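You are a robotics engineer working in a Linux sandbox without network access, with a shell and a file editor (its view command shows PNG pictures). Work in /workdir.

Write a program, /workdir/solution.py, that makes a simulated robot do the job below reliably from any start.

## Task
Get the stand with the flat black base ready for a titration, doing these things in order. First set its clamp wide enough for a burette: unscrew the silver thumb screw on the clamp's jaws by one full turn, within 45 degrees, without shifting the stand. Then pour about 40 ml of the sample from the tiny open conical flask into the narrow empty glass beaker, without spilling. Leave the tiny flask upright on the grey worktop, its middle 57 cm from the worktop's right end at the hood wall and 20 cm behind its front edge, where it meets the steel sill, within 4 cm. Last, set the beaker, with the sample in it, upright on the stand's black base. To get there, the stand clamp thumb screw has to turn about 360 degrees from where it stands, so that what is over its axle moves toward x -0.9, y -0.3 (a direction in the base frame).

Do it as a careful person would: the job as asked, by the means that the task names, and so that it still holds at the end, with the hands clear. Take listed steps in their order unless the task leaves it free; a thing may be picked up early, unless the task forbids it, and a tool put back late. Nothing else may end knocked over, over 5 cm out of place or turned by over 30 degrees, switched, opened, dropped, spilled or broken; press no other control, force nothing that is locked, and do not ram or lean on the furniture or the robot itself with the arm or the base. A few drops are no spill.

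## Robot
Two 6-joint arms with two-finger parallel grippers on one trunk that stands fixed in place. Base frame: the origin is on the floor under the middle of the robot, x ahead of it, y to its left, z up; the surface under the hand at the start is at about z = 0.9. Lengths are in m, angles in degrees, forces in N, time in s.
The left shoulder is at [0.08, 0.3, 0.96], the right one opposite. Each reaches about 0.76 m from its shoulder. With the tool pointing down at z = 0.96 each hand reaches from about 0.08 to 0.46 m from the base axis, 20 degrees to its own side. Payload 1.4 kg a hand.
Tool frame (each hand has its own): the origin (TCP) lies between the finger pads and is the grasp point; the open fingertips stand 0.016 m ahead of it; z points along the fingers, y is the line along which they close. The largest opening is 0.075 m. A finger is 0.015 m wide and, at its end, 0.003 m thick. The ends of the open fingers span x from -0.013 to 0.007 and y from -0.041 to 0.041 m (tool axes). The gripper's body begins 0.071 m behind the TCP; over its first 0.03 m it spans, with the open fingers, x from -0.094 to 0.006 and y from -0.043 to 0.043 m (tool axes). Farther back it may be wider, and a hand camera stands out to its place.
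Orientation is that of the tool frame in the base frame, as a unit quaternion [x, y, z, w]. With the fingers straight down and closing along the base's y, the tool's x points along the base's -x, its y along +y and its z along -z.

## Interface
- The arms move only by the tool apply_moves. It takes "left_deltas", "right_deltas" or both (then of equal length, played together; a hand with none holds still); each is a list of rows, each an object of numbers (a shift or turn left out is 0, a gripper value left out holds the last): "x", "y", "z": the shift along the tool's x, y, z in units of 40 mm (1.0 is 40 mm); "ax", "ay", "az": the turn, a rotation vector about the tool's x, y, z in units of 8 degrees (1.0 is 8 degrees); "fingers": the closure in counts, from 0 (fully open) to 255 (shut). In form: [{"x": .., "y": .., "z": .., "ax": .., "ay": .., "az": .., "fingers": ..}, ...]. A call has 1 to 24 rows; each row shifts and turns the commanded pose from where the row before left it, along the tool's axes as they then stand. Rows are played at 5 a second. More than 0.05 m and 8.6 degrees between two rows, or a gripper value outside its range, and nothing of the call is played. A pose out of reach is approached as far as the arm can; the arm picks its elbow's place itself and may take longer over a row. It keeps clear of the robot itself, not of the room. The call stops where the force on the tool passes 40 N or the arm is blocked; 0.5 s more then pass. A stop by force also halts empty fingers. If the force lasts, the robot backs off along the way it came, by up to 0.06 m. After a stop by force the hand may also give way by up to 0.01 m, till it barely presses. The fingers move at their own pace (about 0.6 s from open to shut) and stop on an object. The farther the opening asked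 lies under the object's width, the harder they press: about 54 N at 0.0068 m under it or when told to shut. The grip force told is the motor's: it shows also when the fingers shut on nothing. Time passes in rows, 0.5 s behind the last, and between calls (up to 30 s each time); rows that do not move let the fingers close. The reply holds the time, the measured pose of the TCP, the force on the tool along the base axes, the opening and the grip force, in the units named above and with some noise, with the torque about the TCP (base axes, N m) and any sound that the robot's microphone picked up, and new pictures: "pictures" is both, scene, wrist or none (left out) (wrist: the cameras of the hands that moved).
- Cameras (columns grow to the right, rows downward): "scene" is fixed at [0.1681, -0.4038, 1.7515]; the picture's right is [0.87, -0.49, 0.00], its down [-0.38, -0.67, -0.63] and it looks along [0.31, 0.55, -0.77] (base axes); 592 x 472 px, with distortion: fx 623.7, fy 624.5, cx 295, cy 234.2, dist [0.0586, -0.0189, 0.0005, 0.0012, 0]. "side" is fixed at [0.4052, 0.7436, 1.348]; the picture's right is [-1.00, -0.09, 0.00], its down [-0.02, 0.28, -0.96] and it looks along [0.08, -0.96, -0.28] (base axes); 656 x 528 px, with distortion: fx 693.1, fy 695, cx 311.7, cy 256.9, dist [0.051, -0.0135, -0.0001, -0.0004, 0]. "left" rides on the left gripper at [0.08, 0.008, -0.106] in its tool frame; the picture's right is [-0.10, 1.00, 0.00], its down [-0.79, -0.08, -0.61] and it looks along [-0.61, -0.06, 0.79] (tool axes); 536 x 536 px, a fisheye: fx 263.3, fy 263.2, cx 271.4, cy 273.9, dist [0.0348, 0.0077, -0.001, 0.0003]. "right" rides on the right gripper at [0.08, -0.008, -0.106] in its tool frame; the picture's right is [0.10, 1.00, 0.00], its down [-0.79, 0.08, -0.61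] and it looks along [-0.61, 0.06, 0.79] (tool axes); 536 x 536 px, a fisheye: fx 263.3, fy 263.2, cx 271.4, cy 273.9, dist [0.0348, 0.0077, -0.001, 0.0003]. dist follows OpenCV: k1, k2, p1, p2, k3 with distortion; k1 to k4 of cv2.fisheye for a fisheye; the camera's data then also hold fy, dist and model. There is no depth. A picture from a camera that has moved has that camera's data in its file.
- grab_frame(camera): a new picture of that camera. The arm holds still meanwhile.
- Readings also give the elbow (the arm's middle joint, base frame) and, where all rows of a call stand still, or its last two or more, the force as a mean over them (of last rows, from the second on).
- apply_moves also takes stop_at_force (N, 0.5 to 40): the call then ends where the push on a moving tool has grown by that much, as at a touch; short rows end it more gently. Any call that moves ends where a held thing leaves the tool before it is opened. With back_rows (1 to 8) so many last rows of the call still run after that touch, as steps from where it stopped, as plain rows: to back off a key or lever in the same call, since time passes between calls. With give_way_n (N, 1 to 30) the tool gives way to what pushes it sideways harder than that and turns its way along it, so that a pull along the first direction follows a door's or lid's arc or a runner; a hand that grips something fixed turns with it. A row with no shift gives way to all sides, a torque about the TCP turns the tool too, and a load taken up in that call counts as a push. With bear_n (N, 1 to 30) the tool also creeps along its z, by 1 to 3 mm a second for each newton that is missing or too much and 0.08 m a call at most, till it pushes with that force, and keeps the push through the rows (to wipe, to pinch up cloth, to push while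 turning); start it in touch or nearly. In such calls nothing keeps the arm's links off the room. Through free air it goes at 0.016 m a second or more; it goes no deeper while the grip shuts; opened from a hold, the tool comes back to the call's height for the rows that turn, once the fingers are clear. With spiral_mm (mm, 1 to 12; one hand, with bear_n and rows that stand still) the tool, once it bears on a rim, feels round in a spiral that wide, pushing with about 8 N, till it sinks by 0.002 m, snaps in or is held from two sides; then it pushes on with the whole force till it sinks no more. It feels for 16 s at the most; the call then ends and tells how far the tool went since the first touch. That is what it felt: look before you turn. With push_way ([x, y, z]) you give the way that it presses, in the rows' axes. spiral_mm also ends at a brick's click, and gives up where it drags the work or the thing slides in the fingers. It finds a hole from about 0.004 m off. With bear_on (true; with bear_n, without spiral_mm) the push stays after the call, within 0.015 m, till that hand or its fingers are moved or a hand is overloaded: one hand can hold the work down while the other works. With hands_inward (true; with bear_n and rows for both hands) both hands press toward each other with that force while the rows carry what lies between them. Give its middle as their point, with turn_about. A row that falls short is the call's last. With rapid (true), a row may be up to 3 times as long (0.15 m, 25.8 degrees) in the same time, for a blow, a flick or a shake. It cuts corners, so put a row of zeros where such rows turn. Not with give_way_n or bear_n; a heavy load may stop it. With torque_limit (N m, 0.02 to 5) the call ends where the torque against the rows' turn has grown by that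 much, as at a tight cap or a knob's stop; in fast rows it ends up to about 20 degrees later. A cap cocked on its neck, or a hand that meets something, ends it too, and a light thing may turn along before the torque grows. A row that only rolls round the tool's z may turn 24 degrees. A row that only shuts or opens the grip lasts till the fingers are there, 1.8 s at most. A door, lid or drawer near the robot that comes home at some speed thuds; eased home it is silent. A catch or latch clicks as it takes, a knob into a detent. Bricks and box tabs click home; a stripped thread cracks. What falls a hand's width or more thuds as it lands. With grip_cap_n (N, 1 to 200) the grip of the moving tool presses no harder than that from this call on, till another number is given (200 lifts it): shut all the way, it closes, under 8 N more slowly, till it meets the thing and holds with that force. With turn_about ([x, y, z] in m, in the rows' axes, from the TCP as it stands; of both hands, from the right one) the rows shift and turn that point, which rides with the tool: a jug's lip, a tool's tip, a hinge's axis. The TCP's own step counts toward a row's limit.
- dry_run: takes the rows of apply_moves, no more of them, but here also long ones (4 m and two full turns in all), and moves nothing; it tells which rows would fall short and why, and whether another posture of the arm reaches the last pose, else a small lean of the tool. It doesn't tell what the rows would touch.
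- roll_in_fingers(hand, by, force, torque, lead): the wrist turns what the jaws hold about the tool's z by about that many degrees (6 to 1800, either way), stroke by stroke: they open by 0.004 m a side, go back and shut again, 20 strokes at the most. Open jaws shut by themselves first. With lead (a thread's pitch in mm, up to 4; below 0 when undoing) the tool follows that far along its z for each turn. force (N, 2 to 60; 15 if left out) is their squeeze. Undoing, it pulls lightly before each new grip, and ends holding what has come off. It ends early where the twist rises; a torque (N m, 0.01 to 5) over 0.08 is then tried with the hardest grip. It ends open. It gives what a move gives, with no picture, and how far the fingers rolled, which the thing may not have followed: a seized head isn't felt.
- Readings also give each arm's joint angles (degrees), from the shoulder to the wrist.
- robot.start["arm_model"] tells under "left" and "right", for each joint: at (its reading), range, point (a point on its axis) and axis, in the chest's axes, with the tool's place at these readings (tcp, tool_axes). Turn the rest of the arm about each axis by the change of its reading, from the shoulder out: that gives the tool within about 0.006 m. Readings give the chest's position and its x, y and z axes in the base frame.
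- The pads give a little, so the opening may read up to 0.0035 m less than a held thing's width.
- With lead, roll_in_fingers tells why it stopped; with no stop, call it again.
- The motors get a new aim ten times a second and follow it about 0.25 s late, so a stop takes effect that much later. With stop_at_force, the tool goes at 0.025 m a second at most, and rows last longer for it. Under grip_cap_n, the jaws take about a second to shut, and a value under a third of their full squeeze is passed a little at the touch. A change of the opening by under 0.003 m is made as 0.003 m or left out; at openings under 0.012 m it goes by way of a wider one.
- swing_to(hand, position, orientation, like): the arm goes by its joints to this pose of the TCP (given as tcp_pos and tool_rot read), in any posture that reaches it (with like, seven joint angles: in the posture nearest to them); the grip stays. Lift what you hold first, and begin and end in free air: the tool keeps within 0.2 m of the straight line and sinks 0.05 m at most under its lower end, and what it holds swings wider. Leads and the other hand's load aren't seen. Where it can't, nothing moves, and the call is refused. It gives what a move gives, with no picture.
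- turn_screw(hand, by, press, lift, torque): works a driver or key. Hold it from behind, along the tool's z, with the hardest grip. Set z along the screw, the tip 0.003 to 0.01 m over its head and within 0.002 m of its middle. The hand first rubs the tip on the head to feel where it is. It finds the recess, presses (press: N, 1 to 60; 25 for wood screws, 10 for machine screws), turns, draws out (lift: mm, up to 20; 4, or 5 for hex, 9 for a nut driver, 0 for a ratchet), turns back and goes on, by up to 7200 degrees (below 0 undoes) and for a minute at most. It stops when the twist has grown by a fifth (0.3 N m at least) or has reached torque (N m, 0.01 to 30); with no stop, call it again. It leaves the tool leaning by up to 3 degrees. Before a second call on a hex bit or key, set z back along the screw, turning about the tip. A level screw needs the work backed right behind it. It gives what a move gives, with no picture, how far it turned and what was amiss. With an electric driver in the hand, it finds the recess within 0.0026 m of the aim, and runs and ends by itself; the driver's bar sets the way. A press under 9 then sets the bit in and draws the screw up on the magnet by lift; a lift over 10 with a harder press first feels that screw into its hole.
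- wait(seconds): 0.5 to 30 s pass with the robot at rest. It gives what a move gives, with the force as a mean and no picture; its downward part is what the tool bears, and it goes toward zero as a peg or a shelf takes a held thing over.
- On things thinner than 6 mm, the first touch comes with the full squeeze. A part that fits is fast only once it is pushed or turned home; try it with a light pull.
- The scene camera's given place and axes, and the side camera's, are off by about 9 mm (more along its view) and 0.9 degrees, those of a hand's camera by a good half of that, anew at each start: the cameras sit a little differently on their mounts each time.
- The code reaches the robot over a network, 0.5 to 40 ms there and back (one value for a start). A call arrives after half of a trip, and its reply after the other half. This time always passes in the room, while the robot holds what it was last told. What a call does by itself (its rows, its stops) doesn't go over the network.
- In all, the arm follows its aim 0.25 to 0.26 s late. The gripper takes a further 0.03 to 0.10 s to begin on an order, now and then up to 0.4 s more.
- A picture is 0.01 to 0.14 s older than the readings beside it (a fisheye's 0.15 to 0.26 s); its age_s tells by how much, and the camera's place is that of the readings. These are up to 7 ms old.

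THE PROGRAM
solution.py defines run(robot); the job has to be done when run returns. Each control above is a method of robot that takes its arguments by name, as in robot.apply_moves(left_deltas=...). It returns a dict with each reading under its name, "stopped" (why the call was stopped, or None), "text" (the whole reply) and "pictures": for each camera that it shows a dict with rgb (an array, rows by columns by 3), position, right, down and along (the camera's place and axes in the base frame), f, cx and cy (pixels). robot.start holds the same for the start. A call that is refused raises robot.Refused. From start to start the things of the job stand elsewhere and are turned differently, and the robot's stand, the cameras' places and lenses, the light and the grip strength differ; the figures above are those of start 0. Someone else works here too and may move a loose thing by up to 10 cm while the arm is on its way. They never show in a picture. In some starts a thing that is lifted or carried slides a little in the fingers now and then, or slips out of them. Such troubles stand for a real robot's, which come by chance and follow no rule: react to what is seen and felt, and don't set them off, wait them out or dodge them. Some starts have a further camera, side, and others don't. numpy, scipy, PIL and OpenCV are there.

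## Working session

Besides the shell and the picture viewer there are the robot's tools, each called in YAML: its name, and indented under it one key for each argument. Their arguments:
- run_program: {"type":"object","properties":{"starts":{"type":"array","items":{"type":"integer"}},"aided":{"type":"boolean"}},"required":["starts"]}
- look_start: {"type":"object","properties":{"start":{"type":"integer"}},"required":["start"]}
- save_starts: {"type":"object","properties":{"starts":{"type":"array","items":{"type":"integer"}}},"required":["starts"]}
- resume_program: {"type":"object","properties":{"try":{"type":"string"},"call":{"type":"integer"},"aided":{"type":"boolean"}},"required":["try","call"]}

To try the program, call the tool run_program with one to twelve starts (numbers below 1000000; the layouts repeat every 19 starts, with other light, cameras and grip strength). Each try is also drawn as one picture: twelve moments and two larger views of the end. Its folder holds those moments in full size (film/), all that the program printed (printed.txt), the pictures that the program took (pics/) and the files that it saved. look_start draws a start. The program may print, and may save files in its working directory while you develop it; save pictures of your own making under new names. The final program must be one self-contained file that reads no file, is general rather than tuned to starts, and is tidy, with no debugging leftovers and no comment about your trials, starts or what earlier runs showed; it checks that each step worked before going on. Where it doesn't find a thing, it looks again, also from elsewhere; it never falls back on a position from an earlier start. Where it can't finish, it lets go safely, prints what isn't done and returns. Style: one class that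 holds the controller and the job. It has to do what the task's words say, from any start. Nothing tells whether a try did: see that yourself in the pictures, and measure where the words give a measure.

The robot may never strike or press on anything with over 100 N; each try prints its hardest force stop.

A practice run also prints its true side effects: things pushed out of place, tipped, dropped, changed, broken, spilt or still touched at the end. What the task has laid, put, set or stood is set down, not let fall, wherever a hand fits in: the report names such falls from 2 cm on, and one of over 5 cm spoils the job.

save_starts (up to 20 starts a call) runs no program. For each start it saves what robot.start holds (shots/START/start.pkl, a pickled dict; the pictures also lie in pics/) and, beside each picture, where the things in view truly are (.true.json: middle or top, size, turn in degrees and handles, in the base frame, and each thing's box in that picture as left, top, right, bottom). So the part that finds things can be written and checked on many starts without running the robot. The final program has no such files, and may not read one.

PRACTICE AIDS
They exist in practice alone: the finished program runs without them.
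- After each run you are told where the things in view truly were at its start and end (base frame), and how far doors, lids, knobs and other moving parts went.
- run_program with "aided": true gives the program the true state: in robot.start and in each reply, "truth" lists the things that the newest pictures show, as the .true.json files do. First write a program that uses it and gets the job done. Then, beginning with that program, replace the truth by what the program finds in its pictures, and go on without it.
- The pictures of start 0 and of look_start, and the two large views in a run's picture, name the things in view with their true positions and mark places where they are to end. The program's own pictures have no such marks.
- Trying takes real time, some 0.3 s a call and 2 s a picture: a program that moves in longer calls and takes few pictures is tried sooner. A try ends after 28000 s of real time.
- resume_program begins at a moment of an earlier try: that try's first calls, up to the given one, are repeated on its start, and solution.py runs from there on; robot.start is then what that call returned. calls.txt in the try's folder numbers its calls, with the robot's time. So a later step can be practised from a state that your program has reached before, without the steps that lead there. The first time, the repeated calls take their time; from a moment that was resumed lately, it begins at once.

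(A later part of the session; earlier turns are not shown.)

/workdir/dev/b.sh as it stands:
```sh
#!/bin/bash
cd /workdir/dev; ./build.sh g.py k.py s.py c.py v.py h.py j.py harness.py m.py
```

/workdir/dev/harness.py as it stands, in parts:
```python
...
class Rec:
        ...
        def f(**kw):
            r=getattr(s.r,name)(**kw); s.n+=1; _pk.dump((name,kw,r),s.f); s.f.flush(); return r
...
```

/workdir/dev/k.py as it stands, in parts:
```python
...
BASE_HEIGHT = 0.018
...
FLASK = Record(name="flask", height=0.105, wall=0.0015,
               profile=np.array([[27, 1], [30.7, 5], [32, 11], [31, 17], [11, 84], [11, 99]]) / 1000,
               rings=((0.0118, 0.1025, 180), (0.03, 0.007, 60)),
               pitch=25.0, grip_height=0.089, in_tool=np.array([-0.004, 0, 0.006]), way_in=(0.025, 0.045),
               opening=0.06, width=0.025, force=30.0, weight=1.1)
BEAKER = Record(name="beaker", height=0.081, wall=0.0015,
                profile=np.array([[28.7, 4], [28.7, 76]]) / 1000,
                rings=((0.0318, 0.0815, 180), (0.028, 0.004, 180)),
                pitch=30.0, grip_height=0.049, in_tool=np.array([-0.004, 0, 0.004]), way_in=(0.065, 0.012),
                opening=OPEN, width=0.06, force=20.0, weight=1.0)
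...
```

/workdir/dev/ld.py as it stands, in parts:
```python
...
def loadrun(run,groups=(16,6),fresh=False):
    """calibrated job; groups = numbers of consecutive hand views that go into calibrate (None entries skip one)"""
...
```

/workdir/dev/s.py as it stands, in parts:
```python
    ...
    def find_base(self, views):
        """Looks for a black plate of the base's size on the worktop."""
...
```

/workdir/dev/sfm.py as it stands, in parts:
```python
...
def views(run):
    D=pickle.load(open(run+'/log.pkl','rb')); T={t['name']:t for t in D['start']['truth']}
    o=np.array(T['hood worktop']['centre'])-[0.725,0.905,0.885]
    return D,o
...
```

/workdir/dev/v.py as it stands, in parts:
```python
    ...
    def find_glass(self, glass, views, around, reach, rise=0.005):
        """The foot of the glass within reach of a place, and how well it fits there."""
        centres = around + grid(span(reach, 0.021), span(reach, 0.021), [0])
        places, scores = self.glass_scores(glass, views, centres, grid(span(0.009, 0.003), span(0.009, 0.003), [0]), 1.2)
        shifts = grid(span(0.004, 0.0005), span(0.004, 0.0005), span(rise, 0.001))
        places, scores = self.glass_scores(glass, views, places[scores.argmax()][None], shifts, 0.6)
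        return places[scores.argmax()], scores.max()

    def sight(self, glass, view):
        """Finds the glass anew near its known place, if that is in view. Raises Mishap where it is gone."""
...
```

```bash
cd /workdir/dev; export OMP_NUM_THREADS=1; sed -i 's/reglass/reshape/' v.py; grep -n "glass" v.py | grep -v "glass[.,_ )]" ; ./b.sh; grep -h corner ../runs/017*/dbg.txt; cat > t42.py <<'E'
from ld import *
j,L=loadrun('016',(16,3)); j.base=j.find_base(j.views[:16]); foot=j.base[:3]-BASE_HEIGHT*Z
t0=time.time(); j.feet={g.name:j.find_glass(g,j.views[:8],foot+0.1*Y,0.23)[0] for g in(FLASK,BEAKER)}; print(j.feet,time.time()-t0)
t0=time.time(); print({g.name:j.find_glass(g,j.views[16:],sum(j.feet.values())/2,0.19) for g in(FLASK,BEAKER)},time.time()-t0)
for i,v in enumerate(L):
    print(i,end=' '); j.look=lambda h:v; S.say=lambda *a:print(*a[1:5],end=' | ')
    for f in(lambda:j.sight(FLASK,v),j.read_beaker):
        try: f()
        except Mishap: print('MISHAP',end=' | ')
    print()
E
python3 t42.py
```

```text
2:    # ---- The glassware
66:    def survey_glassware(self, middle):
77:            say('  glassware', len(views), found, truly(self))
corner -0.12299999999999983 -0.3919999999999997 1.0
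corner -0.11999999999999983 -0.3949999999999997 1.0
corner -0.12299999999999983 -0.4009999999999997 1.0
corner -0.12299999999999983 -0.3979999999999997 1.0
base 1.2770606 [ 0.5191 -0.061   0.9124  0.0047] 0.8984320121898985
{'flask': array([0.4486, 0.1535, 0.8954]), 'beaker': array([0.4376, 0.0635, 0.8974])} 5.2396509647369385
{'flask': (array([0.4496, 0.1535, 0.8944]), np.float64(0.28579449549435526)), 'beaker': (array([0.4376, 0.0635, 0.8964]), np.float64(0.2556214832959949))} 1.5982246398925781
0 flask 1.0 0.303 [0.5 1.  0. ] | beaker 1.0 0.258 [-1.5  2.5  0. ] | 0.0 220.2 59.0 0.015 | 
1 flask 1.0 0.234 [1.5 3.  0. ] | beaker 1.0 0.167 [0.5 2.5 0. ] | 0.0 220.2 51.0 0.012 | 
2 flask 0.88 0.212 [-2. -3.  0.] | beaker 1.0 0.182 [3. 2. 0.] | 0.0 220.2 51.0 0.024 | 
3 flask 0.97 0.095 [-10.5   7.    0. ] | MISHAP | beaker 1.0 0.251 [-0.5  0.   0. ] | 0.0 220.2 59.0 0.011 | 
4 flask 1.0 0.055 [4. 4. 0.] | MISHAP | beaker 1.0 0.285 [-1.   1.5  0. ] | 0.0 220.2 34.75 0.008 | 
5 flask 1.0 0.038 [8.  6.5 0. ] | MISHAP | beaker 0.89 0.241 [0. 1. 0.] | 0.0 220.2 45.0 0.005 | 
6 flask 1.0 0.083 [ 3.  12.5  0. ] | MISHAP | beaker 0.84 0.221 [ 2.5 -1.5  0. ] | 0.0 220.2 7.25 0.008 | 
7 flask 1.0 0.047 [-4.  0.  0.] | MISHAP | beaker 0.82 0.213 [0.5 0.  0. ] | 0.0 220.2 56.5 0.008 | 
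8 flask 1.0 0.031 [5. 3. 0.] | MISHAP | beaker 0.79 0.227 [-0.5  0.   0. ] | 0.0 220.2 50.25 0.006 | 
9 flask 1.0 0.047 [ 9.5 13.   0. ] | MISHAP | beaker 0.78 0.221 [0. 0. 0.] | 0.0 220.2 59.75 0.004 | 
10 flask 1.0 0.017 [-5.   6.5  0. ] | MISHAP | beaker 0.77 0.244 [-0.5  0.   0. ] | 0.0 220.2 54.75 0.004 | 
11 flask 1.0 0.065 [-10.   12.5   0. ] | MISHAP | beaker 0.75 0.237 [ 0.  -0.5  0. ] | 0.0 220.2 47.25 0.005 | 
12 flask 1.0 0.086 [-5.5 13.   0. ] | MISHAP | beaker 0.74 0.281 [ 0.5 -0.5  0. ] | 0.0 220.2 9.0 0.004 | 
13 flask 1.0 0.078 [-4. 11.  0.] | MISHAP | beaker 0.71 0.248 [ 1.  -0.5  0. ] | 0.0 220.2 13.25 0.034 | 
14 flask 1.0 0.109 [ 3.5 11.   0. ] | MISHAP | beaker 0.68 0.284 [ 0.5 -1.   0. ] | 0.0 220.2 18.0 0.032 | 
15 flask 1.0 0.046 [5.5 6.5 0. ] | MISHAP | beaker 0.89 0.254 [1.5 2.5 0. ] | 0.0 220.2 18.25 0.039 | 
16 flask 1.0 0.08 [-9.5 -8.5  0. ] | MISHAP | beaker 1.0 0.242 [0.5 0.5 0. ] | 0.0 220.2 18.5 0.015 | 
17 0.0 220.2 2.0 0.0 | 
18 flask 1.0 0.078 [10.  -0.5  0. ] | MISHAP | beaker 1.0 0.301 [-1.  -1.5  0. ] | 0.0 220.2 18.25 0.036 | 
19 flask 1.0 0.047 [ 2.  -7.5  0. ] | MISHAP | beaker 1.0 0.287 [0.  0.5 0. ] | 0.0 220.2 18.25 0.042 | 
20 flask 1.0 0.005 [ 4. -9.  0.] | MISHAP | beaker 1.0 0.212 [-1.5  0.   0. ] | 0.0 220.2 17.5 0.017 | 
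21 flask 0.72 0.068 [ 6.5 13.   0. ] | MISHAP | beaker 1.0 0.189 [-2.  -0.5  0. ] | 0.0 220.2 10.5 0.016 | 
22 flask 0.82 0.037 [5.5 8.5 0. ] | MISHAP | beaker 0.85 0.274 [0.5 0.5 0. ] | 0.0 220.2 20.75 0.011 | 
23 flask 0.93 0.04 [  0. -11.   0.] | MISHAP | beaker 0.6 0.241 [ 1.5 -0.5  0. ] | 0.0 220.2 8.75 0.021 | 
24 flask 1.0 0.07 [ 5.5 -4.   0. ] | MISHAP | beaker 0.82 0.049 [-10.5   3.    0. ] | MISHAP | 
25 0.0 220.2 2.0 0.0 | 
26 beaker 1.0 0.081 [-9.  -9.5  0. ] | MISHAP | 
```

```bash
cd /workdir/dev; wc -l g.py k.py s.py c.py v.py h.py j.py harness.py m.py; cat b.sh; cat g.py k.py
```

```text
  138 g.py
  387 k.py
  131 s.py
   82 c.py
   81 v.py
  193 h.py
   66 j.py
   15 harness.py
   12 m.py
 1105 total
#!/bin/bash
cd /workdir/dev; ./build.sh g.py k.py s.py c.py v.py h.py j.py harness.py m.py
import copy
from types import SimpleNamespace as Record

import cv2
import numpy as np
from scipy import ndimage, optimize, spatial
from scipy.spatial.transform import Rotation

X, Y, Z = np.eye(3)


def unit(v):
    v = np.asarray(v, float)
    return v / np.maximum(np.linalg.norm(v, axis=-1, keepdims=True), 1e-12)


def rot(vector):
    return cv2.Rodrigues(np.asarray(vector, float))[0]


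def rotvec(matrix):
    return Rotation.from_matrix(matrix).as_rotvec()


def turn(axis, degrees):
    return rot(np.asarray(axis, float) * np.radians(degrees))


def aim(yaw, pitch, roll=0.0):
    """Tool axes for fingers that point along yaw and dip by pitch; unrolled, the camera hangs below."""
    return turn(Z, yaw) @ turn(Y, pitch + 90) @ turn(Z, roll)


def grid(*axes):
    return np.stack(np.meshgrid(*axes, indexing="ij"), -1).reshape(-1, len(axes))


def span(reach, step):
    count = round(reach / step)
    return np.arange(-count, count + 1) * step


def eased(seconds):
    """Shares of a way, one to a row, that start and end gently."""
    count = max(1, int(np.ceil(5 * seconds)))
    return (1 - np.cos(np.pi * np.arange(1, count + 1) / count)) / 2


def make_view(picture):
    axes = np.column_stack([picture["right"], picture["down"], picture["along"]])
    rgb = np.asarray(picture["rgb"])
    return Record(rgb=rgb, grey=rgb.astype(np.float32).mean(2), p=np.array(picture["position"], float),
                  R=Rotation.from_matrix(axes).as_matrix(), f=np.array([picture["f"], picture.get("fy", picture["f"])]),
                  c=np.array([picture["cx"], picture["cy"]]), k=np.array(picture.get("dist", np.zeros(5)), float),
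                  fisheye=picture.get("model") == "fisheye")


def placed(view, p, R):
    other = copy.copy(view)
    other.p, other.R = p, R
    return other


def project(view, points):
    local, k = (np.asarray(points, float) - view.p) @ view.R, view.k
    if view.fisheye:
        radius = np.hypot(local[..., 0], local[..., 1]) + 1e-12
        angle = np.arctan2(radius, local[..., 2])
        flat = local[..., :2] * (angle * np.polyval([*k[3::-1], 1], angle ** 2) / radius)[..., None]
    else:
        x, y = np.moveaxis(local[..., :2] / np.maximum(local[..., 2:], 1e-3), -1, 0)
        square = x * x + y * y
        gain = np.polyval([k[4], k[1], k[0], 1], np.minimum(square, 1.5))
        flat = np.stack([x * gain + 2 * k[2] * x * y + k[3] * (square + 2 * x * x),
                         y * gain + 2 * k[3] * x * y + k[2] * (square + 2 * y * y)], -1)
    return flat * view.f + view.c


def bearings(view, pixels):
    """Unit rays through the pixels, in the camera's axes."""
    flat = (np.asarray(pixels, float) - view.c) / view.f
    if not view.fisheye:
        flat = cv2.undistortPoints(flat.reshape(-1, 1, 2), np.eye(3), view.k).reshape(flat.shape)
        return unit(np.concatenate([flat, np.ones_like(flat[..., :1])], -1))
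    angle = radius = np.linalg.norm(flat, axis=-1, keepdims=True)
    for _ in range(10):
        angle = radius / np.polyval([*view.k[3::-1], 1], angle ** 2)
    return np.concatenate([unit(flat) * np.sin(angle), np.cos(angle)], -1)


def sample(image, pixels, outside=0.0):
    return ndimage.map_coordinates(image, [pixels[..., 1], pixels[..., 0]], order=1, cval=outside)


def along_line(corners, step):
    """Points and directions, about step apart, on the straight pieces between the corners."""
    points, ways = [], []
    for a, b in zip(corners[:-1], corners[1:]):
        a, b = np.asarray(a, float), np.asarray(b, float)
        count = max(1, round(np.linalg.norm(b - a) / step))
        points.append(a + np.outer((np.arange(count) + 0.5) / count, b - a))
        ways.append(np.tile(unit(b - a), (count, 1)))
    return np.vstack(points), np.vstack(ways)


def trace(view, points, ways):
    """Pixels of an outline and its normals there, which point to the right of the way it runs."""
    pixels = project(view, points)
    ahead = unit(project(view, points + 1e-4 * ways) - pixels)
    return pixels, np.stack([-ahead[..., 1], ahead[..., 0]], -1)


def step_across(image, pixels, normals, half=1.0):
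    """How much brighter the image is on the normals' side; zero where it is unknown."""
    return np.nan_to_num(sample(image, pixels + half * normals, np.nan) - sample(image, pixels - half * normals, np.nan))


def snap_to_edges(image, pixels, normals, reach, signed=True):
    """The strongest step within reach along each normal: its pixel and its height."""
    offsets = span(reach, 0.25)
    steps = step_across(image, pixels[:, None] + offsets[:, None] * normals[:, None], normals[:, None])
    steps = ndimage.gaussian_filter1d(steps if signed else np.abs(steps), 2.0, axis=1, mode="nearest")
    best = steps.argmax(1)
    inner = (best > 0) & (best < len(offsets) - 1)
    return pixels + offsets[best, None] * normals, np.maximum(steps.max(1), 0) * inner


def circle(radius, angles):
    """Points and directions on a level circle round the origin."""
    outward = np.column_stack([np.cos(angles), np.sin(angles), 0 * angles])
    return radius * outward, np.cross(Z, outward)


def box(low, high, step):
    """Points, at most step apart, that fill a box."""
    return grid(*[np.linspace(a, b, 1 + int(np.ceil((b - a) / step))) for a, b in zip(low, high)])




HANDS = ("left", "right")
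JOINTS = [0, 1, 3, 4, 5, 6]
OPEN = 0.075
LIMIT_MARGINS = np.radians(np.column_stack([[0.3, 0.3, 16, 0.3, 0.3, 0.3], [-0.3] * 6]))
JOINT_LAG = np.radians([0.12, 0.6, 0.55, 0.6, 0.22, 0.25])
JOINT_GIVE = np.radians([0.5, 0.5, 1.3, 2.2, 6.0, 8.0])  # per N m of a load
FINGER_OUTLINE = np.array([[7, 21.5, -49.2], [7, 6.4, -12.9], [5.3, 2.5, 16], [5.3, 0, 16],
                           [-7.7, 0, 16], [-37.2, 0.6, -22]]) / 1000
FINGER_PARTS = (np.array([[6, 0, 16], [6, 3, 16], [-7, 0, 16], [7, 0, -13], [7, 7, -13], [-31, 0, -13]]) / 1000,
                np.array([[7, 0, -13], [7, 7, -13], [-31, 0, -13], [7, 23, -50], [7, 0, -70], [7, 23, -70], [-90, 0, -65]]) / 1000)
GRIPPER_BODY = grid([-0.09, 0.008], [-0.045, 0.045], [-0.056, -0.16])
HAND_BULK = np.vstack([box([-0.094, -0.043, -0.101], [0.006, 0.043, -0.071], 0.035),
                       box([-0.08, -0.03, -0.22], [0.015, 0.03, -0.13], 0.05),
                       box([0.068, -0.008, -0.128], [0.1, 0.024, -0.1], 0.04)])  # body, wrist, left camera
# An arm's errors: six joint offsets (rad), six joint compliances (rad per N m), turn and shift of its camera.
ERROR_MEAN = np.r_[np.zeros(6), np.radians([0, 0.04, 0.05, 0.55, 0.55, 0.55]), np.zeros(6)]
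ERROR_SPREAD = np.r_[np.radians([1.5] * 6 + [0.01, 0.02, 0.04, 0.15, 0.25, 0.3] + [0.4] * 3), [0.008] * 3]

# Where the left hand looks from at first, and mirrored the right one: x, y, z, yaw, pitch, roll.
SURVEY = np.array([[0.33, 0.27, 1.12, 0, 55, 0], [0.38, 0.20, 1.20, -15, 25, 35], [0.40, 0.12, 1.16, -30, 35, 70],
                   [0.36, 0.06, 1.12, -45, 45, 0], [0.42, 0.10, 1.10, -25, 60, -20], [0.40, 0.05, 1.20, -15, 35, -60],
                   [0.36, 0.12, 1.24, -35, 10, -20], [0.30, 0.20, 1.18, -35, 45, 0]])

WORKTOP = 0.9
BASE_HEIGHT = 0.018
BASE_TOP = np.array([0.0915, 0.0577, 0.0])  # half length, half width, depth under the top
BASE_FOOT = np.array([0.0974, 0.064, 0.013])
STAND_PARTS = np.vstack([box([-0.02, -0.04, 0.179], [0.04, -0.005, 0.203], 0.01), box([0.04, -0.03, 0.17], [0.09, 0.025, 0.21], 0.01),
                         box([0.057, -0.003, 0], [0.071, 0.011, 0.45], 0.014)])  # jaws, boss and rod, from the base's top
CELL = 0.003
SCREW_TOP_MOVES = unit([-0.92, -0.31, 0])
WING = np.array([0.0088, 0.0048, 0.0012])  # half length, half width along the axle, half thickness
WING_OVER_BASE = np.array([0.0325, -0.029, 0.191])
SLACK = -0.012 * (np.hypot(*np.meshgrid(span(2.5, 0.5), span(2.5, 0.5))) ** 2)[None]
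WING_IN_TOOL = np.array([-0.004, 0.0, 0.0105])
SLANT = 46.0
WING_OPENING = 0.03
TOP_RISE = 101.0
STROKE = (41.0, 117.0)

# Glasses: the outside as (radius, height), rings as (radius, height, degrees to either side that show),
# and the grip: the fingers' dip, the height at which they hold and that point in the tool, the way to it (back, up).
FLASK = Record(name="flask", height=0.105, wall=0.0015,
               profile=np.array([[27, 1], [30.7, 5], [32, 11], [31, 17], [11, 84], [11, 99]]) / 1000,
               rings=((0.0118, 0.1025, 180), (0.03, 0.007, 60)),
               pitch=25.0, grip_height=0.089, in_tool=np.array([-0.004, 0, 0.006]), way_in=(0.025, 0.045),
               opening=0.06, width=0.025, force=30.0, weight=1.1)
BEAKER = Record(name="beaker", height=0.081, wall=0.0015,
                profile=np.array([[28.7, 4], [28.7, 76]]) / 1000,
                rings=((0.0318, 0.0815, 180), (0.028, 0.004, 180)),
                pitch=30.0, grip_height=0.049, in_tool=np.array([-0.004, 0, 0.004]), way_in=(0.065, 0.012),
                opening=OPEN, width=0.06, force=20.0, weight=1.0)
CARRY_HEIGHT = 0.025
FLASK_FROM_CORNER = np.array([0.2, 0.57, 0.0])
BEAKER_ON_BASE = np.array([-0.026, -0.016, 0.0])
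DOSE = 40.0  # ml
BEAKER_BORE, BEAKER_BOTTOM = 0.0274, 0.002
# The way of the flask's lip: its tilt, its distance before the beaker's middle and its height.
LIP_WAY = np.array([[0, 0.072, 0.132], [25, 0.04, 0.13], [50, 0.01, 0.118], [75, 0.01, 0.105]])


class Trouble(Exception):
    """A step that did not work."""


class Mishap(Trouble):
    """A glass slipped or was moved, so the step begins anew."""


class TitrationSetup:
    def __init__(self, robot):
        self.robot = robot
        self.reading = dict(robot.start)
        self.arms = {hand: self.model_arm(hand) for hand in HANDS}
        self.views, self.pairs = [], []
        self.calibrated = False
        self.feet, self.reached_for, self.held, self.hold = {}, None, None, None
        self.poured, self.tilt = 0.0, 0.0

    # ---- Arm model

    def model_arm(self, hand):
        model, chest = self.reading["arm_model"][hand], np.array(self.reading["chest position"])
        return Record(home=np.radians(model["at"])[JOINTS], limits=np.radians(model["range"])[JOINTS] + LIMIT_MARGINS,
                      axes=unit(np.array(model["axis"])[JOINTS]), points=np.array(model["point"])[JOINTS] + chest,
                      tcp=np.array(model["tcp"]) + chest,
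                      R=Rotation.from_matrix(np.transpose(model["tool_axes"])).as_matrix(),
                      command=self.read_pose(hand), errors=ERROR_MEAN.copy(), allowance=np.zeros(3), mount=None,
                      load=0.0)

    def read_pose(self, hand):
        return (np.array(self.reading[hand + "_tcp_pos"]),
                Rotation.from_quat(self.reading[hand + "_tool_rot"]).as_matrix())

    def joints(self, hand):
        return np.radians(self.reading[hand + "_joint angles"])[JOINTS]

    def chain(self, hand, q):
        """The tool's place and axes at these joint angles, and a point on each joint's axis with that axis."""
        arm, R, shift, points, axes = self.arms[hand], np.eye(3), np.zeros(3), [], []
        for axis, point, angle in zip(arm.axes, arm.points, q - arm.home):
            points.append(R @ point + shift)
            axes.append(R @ axis)
            R = R @ rot(axis * angle)
            shift = points[-1] - R @ point
        return R @ arm.tcp + shift, R @ arm.R, np.array(points), np.array(axes)

    def solve_joints(self, hand, p, R, q, shift=0.0):
        limits = self.arms[hand].limits.T + shift + np.radians([[-2], [2]])
        for _ in range(60):
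            place, axes_now, points, axes = self.chain(hand, q)
            miss = np.r_[p - place, 0.2 * rotvec(R @ axes_now.T)]
            if np.linalg.norm(miss) < 2e-5:
                return q
            slope = np.vstack([np.cross(axes, place - points).T, 0.2 * axes.T])
            step = np.linalg.solve(slope.T @ slope + 1e-4 * np.eye(6), slope.T @ miss)
            q = np.clip(q + step * min(1, 0.4 / np.abs(step).max()), *limits)
        raise Trouble(f"the {hand} hand does not reach {np.round(p, 3)}")

    def gravity_torques(self, hand, q):
        p, R, points, axes = self.chain(hand, q)
        centres = np.vstack([(points[1:4] + points[2:5]) / 2, points[4], p + R @ [-0.044, 0, -0.11]])
        weights = np.outer([1.2, 0.9, 0.45, 0.4, 0.8], -9.81 * Z)
        return np.array([axes[j] @ np.cross(centres - points[j], weights)[max(j - 1, 0):].sum(0) for j in range(6)])

    def bend(self, hand, q):
        """By how much the links stand off the angles that the motors read."""
        errors = self.arms[hand].errors
        return errors[:6] + errors[6:12] * self.gravity_torques(hand, q)

    def droop(self, hand, q):
        """By how much the motors trail their command under what the hand carries."""
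        p, _, points, axes = self.chain(hand, q)
        return self.arms[hand].load * JOINT_GIVE * np.cross(axes, p - points)[:, 2]

    def modelled_pose(self, hand, q):
        return self.chain(hand, q + self.bend(hand, q))[:2]

    def exact_joints(self, hand):
        """Joint angles refined by the finer reading of the tool's pose."""
        q, (p, R) = self.joints(hand), self.read_pose(hand)
        place, axes_now, points, axes = self.chain(hand, q)
        slope = np.vstack([np.cross(axes, place - points).T, 0.1 * axes.T])
        return q + np.linalg.solve(slope.T @ slope + 0.03 * np.eye(6), slope.T @ np.r_[p - place, 0.1 * rotvec(R @ axes_now.T)])

    def pose(self, hand):
        """Where the tool truly is: the readings, corrected by the calibration."""
        return self.modelled_pose(hand, self.exact_joints(hand))

    def motor_angles(self, hand, p, R, near):
        """The joint readings at which the tool truly has this pose."""
        bend = self.bend(hand, near)
        q = self.solve_joints(hand, p, R, near + bend, shift=bend)
        return q - self.bend(hand, q - bend)

    def reaches(self, hand, poses, spare=-3.0):
        """Whether the arm gets through the poses with so many degrees to spare in each joint."""
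        q, (low, high) = self.joints(hand), self.arms[hand].limits.T
        for pose in poses:
            try:
                q = self.motor_angles(hand, *pose, q)
            except Trouble:
                return False
            if np.degrees(np.minimum(q - low, high - q)).min() < spare:
                return False
        return True

    # ---- Motion

    def call(self, control, **arguments):
        reply = getattr(self.robot, control)(**arguments)
        self.reading.update(reply)
        return reply

    def play(self, hand, poses, **options):
        """Commands the poses, given as the motors read them, in rows. Tells whether all were played."""
        arm, steps = self.arms[hand], []
        p0, R0 = arm.command
        for p, R in poses:
            shift, twist = p - p0, rotvec(R0.T @ R)
            count = 1 + int(max(np.linalg.norm(shift) / 0.048, np.degrees(np.linalg.norm(twist)) / 8.4))
            for _ in range(count):
                row = np.r_[R0.T @ shift / 0.04, np.degrees(twist) / 8] / count
                p0, R0 = p0 + shift / count, R0 @ rot(twist / count)
                steps.append((dict(zip(("x", "y", "z", "ax", "ay", "az"), map(float, row))), (p0, R0)))
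        for first in range(0, len(steps), 24):
            rows, reached = zip(*steps[first:first + 24])
            reply = self.call("apply_moves", **{hand + "_deltas": list(rows)}, **options)
            stopped = reply["stopped"] or "out of reach" in reply["text"]
            arm.command = self.read_pose(hand) if stopped else reached[-1]
            if stopped:
                return False
        return True

    def follow(self, hand, poses, **options):
        """Takes the tool through true poses. Each joint's command leads it by as much as friction holds it back."""
        arm, q, commands = self.arms[hand], self.exact_joints(hand), []
        lead = self.solve_joints(hand, *arm.command, q) - q - self.droop(hand, q)
        for p, R in poses:
            wanted = self.motor_angles(hand, p, R, q)
            q, lead = wanted, np.clip(lead + 4 * (wanted - q), -JOINT_LAG, JOINT_LAG)
            commands.append(self.chain(hand, np.clip(q + lead + self.droop(hand, q), *arm.limits.T))[:2])
        return self.play(hand, commands + commands[-1:], **options)

    def move(self, hand, p, R=None, speed=0.12, spin=24.0):
        """Takes the tool straight to a true pose, starting and ending gently."""
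        p0, R0 = self.pose(hand)
        R = R0 if R is None else R
        twist = rotvec(R0.T @ R)
        shares = eased(max(np.linalg.norm(p - p0) / speed, np.degrees(np.linalg.norm(twist)) / spin))
        if not self.follow(hand, [(p0 + share * (p - p0), R0 @ rot(share * twist)) for share in shares]):
            raise Trouble(f"the {hand} arm was stopped on its way")

    def approach(self, hand, before, p, R, within):
        """Comes to a pose from a place before it. Friction makes small corrections jerky, so a miss means a new run."""
        arm = self.arms[hand]
        for _ in range(3):
            self.move(hand, before + arm.allowance, R)
            self.move(hand, p + arm.allowance, R, speed=0.035)
            miss = p - self.pose(hand)[0]
            say('      miss', (miss * 1000).round(1), (arm.allowance * 1000).round(1))
            arm.allowance = np.clip(arm.allowance + 0.6 * miss, -0.005, 0.005)
            if np.linalg.norm(miss) < within:
                break

    def set_opening(self, hand, width, **options):
        row = {"fingers": float(np.clip(255 * (1 - width / OPEN), 0, 255))}
        self.call("apply_moves", **{hand + "_deltas": [row]}, **options)
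        return self.reading[hand + "_grip_width"]

    def grip(self, hand, force):
        """Shuts the fingers with this force and tells how wide they stay."""
        width = self.set_opening(hand, 0.0, grip_cap_n=force)
        for _ in range(6):
            before, width = width, self.call("wait", seconds=0.5)[hand + "_grip_width"]
            if before - width < 0.0005 and self.reading[hand + "_grip_force"] > force / 2:
                break
        return width

    # ---- Cameras and calibration

    def camera_pose(self, hand, p, R):
        arm = self.arms[hand]
        return p + R @ (arm.mount[0] + arm.errors[15:]), R @ rot(arm.errors[12:15]) @ arm.mount[1]

    def look(self, hand):
        """A picture of the hand's camera, at its true place once the arms are calibrated."""
        view = make_view(self.call("grab_frame", camera=hand)["pictures"][hand])
        p, R = self.read_pose(hand)
        view.hand, view.q, view.opening = hand, self.exact_joints(hand), self.reading[hand + "_grip_width"]
        view.mount = R.T @ (view.p - p), R.T @ view.R
        if self.calibrated:
            view.p, view.R = self.camera_pose(hand, *self.pose(hand))
            self.blank_hand(view)
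        return view

    def view_from(self, hand, poses):
        views = []
        for p, R in poses:
            if self.reaches(hand, [(p, R)]):
                self.move(hand, p, R)
                views.append(self.look(hand))
        return views

    def blank_hand(self, view):
        """Marks as unknown what the hand itself hides and what lies outside the lens's circle."""
        own = placed(view, *self.camera_pose(view.hand, np.zeros(3), np.eye(3)))
        rows, columns = np.indices(view.grey.shape)
        hidden = (np.hypot(columns - view.c[0], rows - view.c[1]) > 1.13 * view.f[0]).astype(np.uint8)
        parts = [GRIPPER_BODY] + [(part + view.opening / 2 * Y) * [1, side, 1] for part in FINGER_PARTS for side in (1, -1)]
        for corners in parts:
            filled = corners[:, None, None] + np.linspace(0, 1, 6)[:, None] * (corners[:, None] - corners[:, None, None])
            cv2.fillConvexPoly(hidden, cv2.convexHull(np.int32(np.round(project(own, filled.reshape(-1, 3))))), 1)
        view.grey = np.where(cv2.dilate(hidden, np.ones((3, 3))), np.float32("nan"), view.grey)

    @staticmethod
    def describe(view):
        even = cv2.createCLAHE(2, (4, 4)).apply(view.rgb.mean(2).astype(np.uint8))
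        spots, looks = cv2.SIFT_create(3000, contrastThreshold=0.015, enable_precise_upscale=True).detectAndCompute(even, None)
        view.rays = bearings(view, [spot.pt for spot in spots])
        view.looks = np.sqrt(looks / np.maximum(looks.sum(1, keepdims=True), 1))

    def fit_fingers(self, hand, views):
        """Finds the camera's true mount from the fingers' outline; keeps it and its weight for the adjustment."""
        arm = self.arms[hand]
        arm.mount = (np.mean([view.mount[0] for view in views], 0),
                     Rotation.from_matrix([view.mount[1] for view in views]).mean().as_matrix())
        image, corners = np.mean([view.grey for view in views], 0), FINGER_OUTLINE + OPEN / 2 * Y
        sides = along_line(corners, 0.0015), along_line(corners[::-1] * [1, -1, 1], 0.0015)
        points, ways = (np.vstack(part) for part in zip(*sides))

        def seen(error):
            return placed(views[0], arm.mount[0] + error[3:], rot(error[:3]) @ arm.mount[1])

        shifts = grid(*[span(0.024, 0.002)] * 3)
        outlines = trace(seen(np.zeros(6)), points - shifts[:, None], ways)
        error = np.r_[0, 0, 0, shifts[step_across(ndimage.gaussian_filter(image, 2), *outlines, 2).mean(1).argmax()]]
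        for reach in (6, 3, 2):
            pixels, normals = trace(seen(error), points, ways)
            edges, heights = snap_to_edges(image, pixels, normals, reach)
            fit = optimize.least_squares(
                lambda e: np.r_[((project(seen(e), points) - edges) * normals).sum(1) * np.minimum(heights / 25, 1) / 0.6,
                                e / ERROR_SPREAD[12:]], error, loss="soft_l1", x_scale=ERROR_SPREAD[12:])
            error = fit.x
        arm.errors[12:] = error
        arm.prior = np.r_[ERROR_MEAN[:12], error]
        arm.prior_weight = np.diag(ERROR_SPREAD ** -2.0)
        arm.prior_weight[12:, 12:] = fit.jac.T @ fit.jac

    @staticmethod
    def match(a, b, gate):
        """Pairs of features that look alike and lie within gate (rad) of each other's epipolar plane."""
        rays_a, rays_b = a.rays @ a.R.T, b.rays @ b.R.T
        planes = unit(np.cross(b.p - a.p, rays_a)).astype(np.float32)
        likeness = (a.looks @ b.looks.T) * (np.abs(planes @ rays_b.T.astype(np.float32)) < gate)
        i, j = np.arange(len(rays_a)), likeness.argmax(1)
        best, mutual = likeness[i, j], likeness.argmax(0)[j] == i
        likeness[i, j] = 0
        good = mutual & (best > 0.88) & (1 - best < 0.6 * (1 - likeness.max(1)))
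        if a.hand == b.hand:
            good &= np.linalg.norm(a.rays - b.rays[j], axis=1) > 0.01
        return np.column_stack([i, j[i]])[good]

    def adjust(self, tolerance):
        """One Gauss-Newton step on the cameras' poses and both arms' errors. Tells how many matches agree."""
        views, size, agreeing = self.views, 6 * len(self.views) + 36, 0
        normal, pull = np.zeros((size, size)), np.zeros(size)
        for a, b, matches in self.pairs:
            first, second = views[a].rays[matches[:, 0]] @ views[a].R.T, views[b].rays[matches[:, 1]] @ views[b].R.T
            base, planes = views[b].p - views[a].p, np.cross(first, second)
            scale = np.sqrt((np.cross(base, first) ** 2 + np.cross(base, second) ** 2).sum(1) + 0.05 * base @ base)
            misses, by_shift = planes @ base / scale, planes - np.outer(planes @ unit(base), unit(base))
            slope = np.hstack([np.cross(first, np.cross(second, base)), -by_shift,
                               np.cross(second, np.cross(base, first)), by_shift]) / scale[:, None]
            weights, block = 1 / (1 + (misses / tolerance) ** 2) ** 2, np.r_[6 * a:6 * a + 6, 6 * b:6 * b + 6]
            normal[np.ix_(block, block)] += slope.T @ (slope * weights[:, None]) / tolerance ** 2
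            pull[block] += slope.T @ (misses * weights) / tolerance ** 2
            agreeing += weights.sum()
        columns = {hand: slice(size - 36 + 18 * k, size - 18 + 18 * k) for k, hand in enumerate(HANDS)}
        trust = np.repeat([1 / np.radians(0.15), 1 / 0.001], 3)
        for k, view in enumerate(views):
            p, R, points, axes = self.chain(view.hand, view.q + self.bend(view.hand, view.q))
            eye, eye_axes = self.camera_pose(view.hand, p, R)
            by_joint = np.vstack([axes.T, np.cross(axes, eye - points).T])
            slope = np.zeros((6, size))
            slope[:, 6 * k:6 * k + 6] = np.eye(6)
            slope[:, columns[view.hand]] = -np.hstack([by_joint, by_joint * self.gravity_torques(view.hand, view.q),
                                                       np.kron(np.eye(2), R)])
            slope *= trust[:, None]
            normal += slope.T @ slope
            pull += slope.T @ (trust * np.r_[rotvec(view.R @ eye_axes.T), view.p - eye])
        for hand, arm in self.arms.items():
            normal[columns[hand], columns[hand]] += arm.prior_weight
            pull[columns[hand]] += arm.prior_weight @ (arm.errors - arm.prior)
        step = -np.linalg.solve(normal, pull)
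        for view, change in zip(views, step.reshape(-1, 6)):
            view.p, view.R = view.p + change[3:], rot(change[:3]) @ view.R
        for hand, arm in self.arms.items():
            arm.errors = arm.errors + step[columns[hand]]
        return agreeing

    def take_in(self, views, gate, tolerances):
        """Ties the views to those known before and adjusts all of them. Tells how many matches agree."""
        self.views += [view for view in views if not any(view is known for known in self.views)]
        first = len(self.views) - len(views)
        self.pairs = [pair for pair in self.pairs if pair[1] < first] + [
            (a, b, self.match(self.views[a], self.views[b], gate)) for b in range(first, len(self.views))
            for a in range(b) if np.linalg.norm(self.views[a].p - self.views[b].p) > 0.02]
        return [self.adjust(tolerance) for tolerance in tolerances][-1]

    def calibrate(self, views):
        """Works out the errors of both arms and their cameras; further views make them finer near their poses."""
        for view in views:
            self.describe(view)
        if not self.calibrated:
            for hand in HANDS:
                self.fit_fingers(hand, [view for view in views if view.hand == hand])
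            for view in views:
                view.p, view.R = self.camera_pose(view.hand, *self.modelled_pose(view.hand, view.q))
            self.take_in(views, 0.16, np.geomspace(0.08, 0.004, 25))
        if self.take_in(views, 0.025, np.geomspace(0.015, 0.003, 14)) < 500:
            raise Trouble("the hand cameras see too little to calibrate the arms")
        self.calibrated = True
        for view in views:
            self.blank_hand(view)
```

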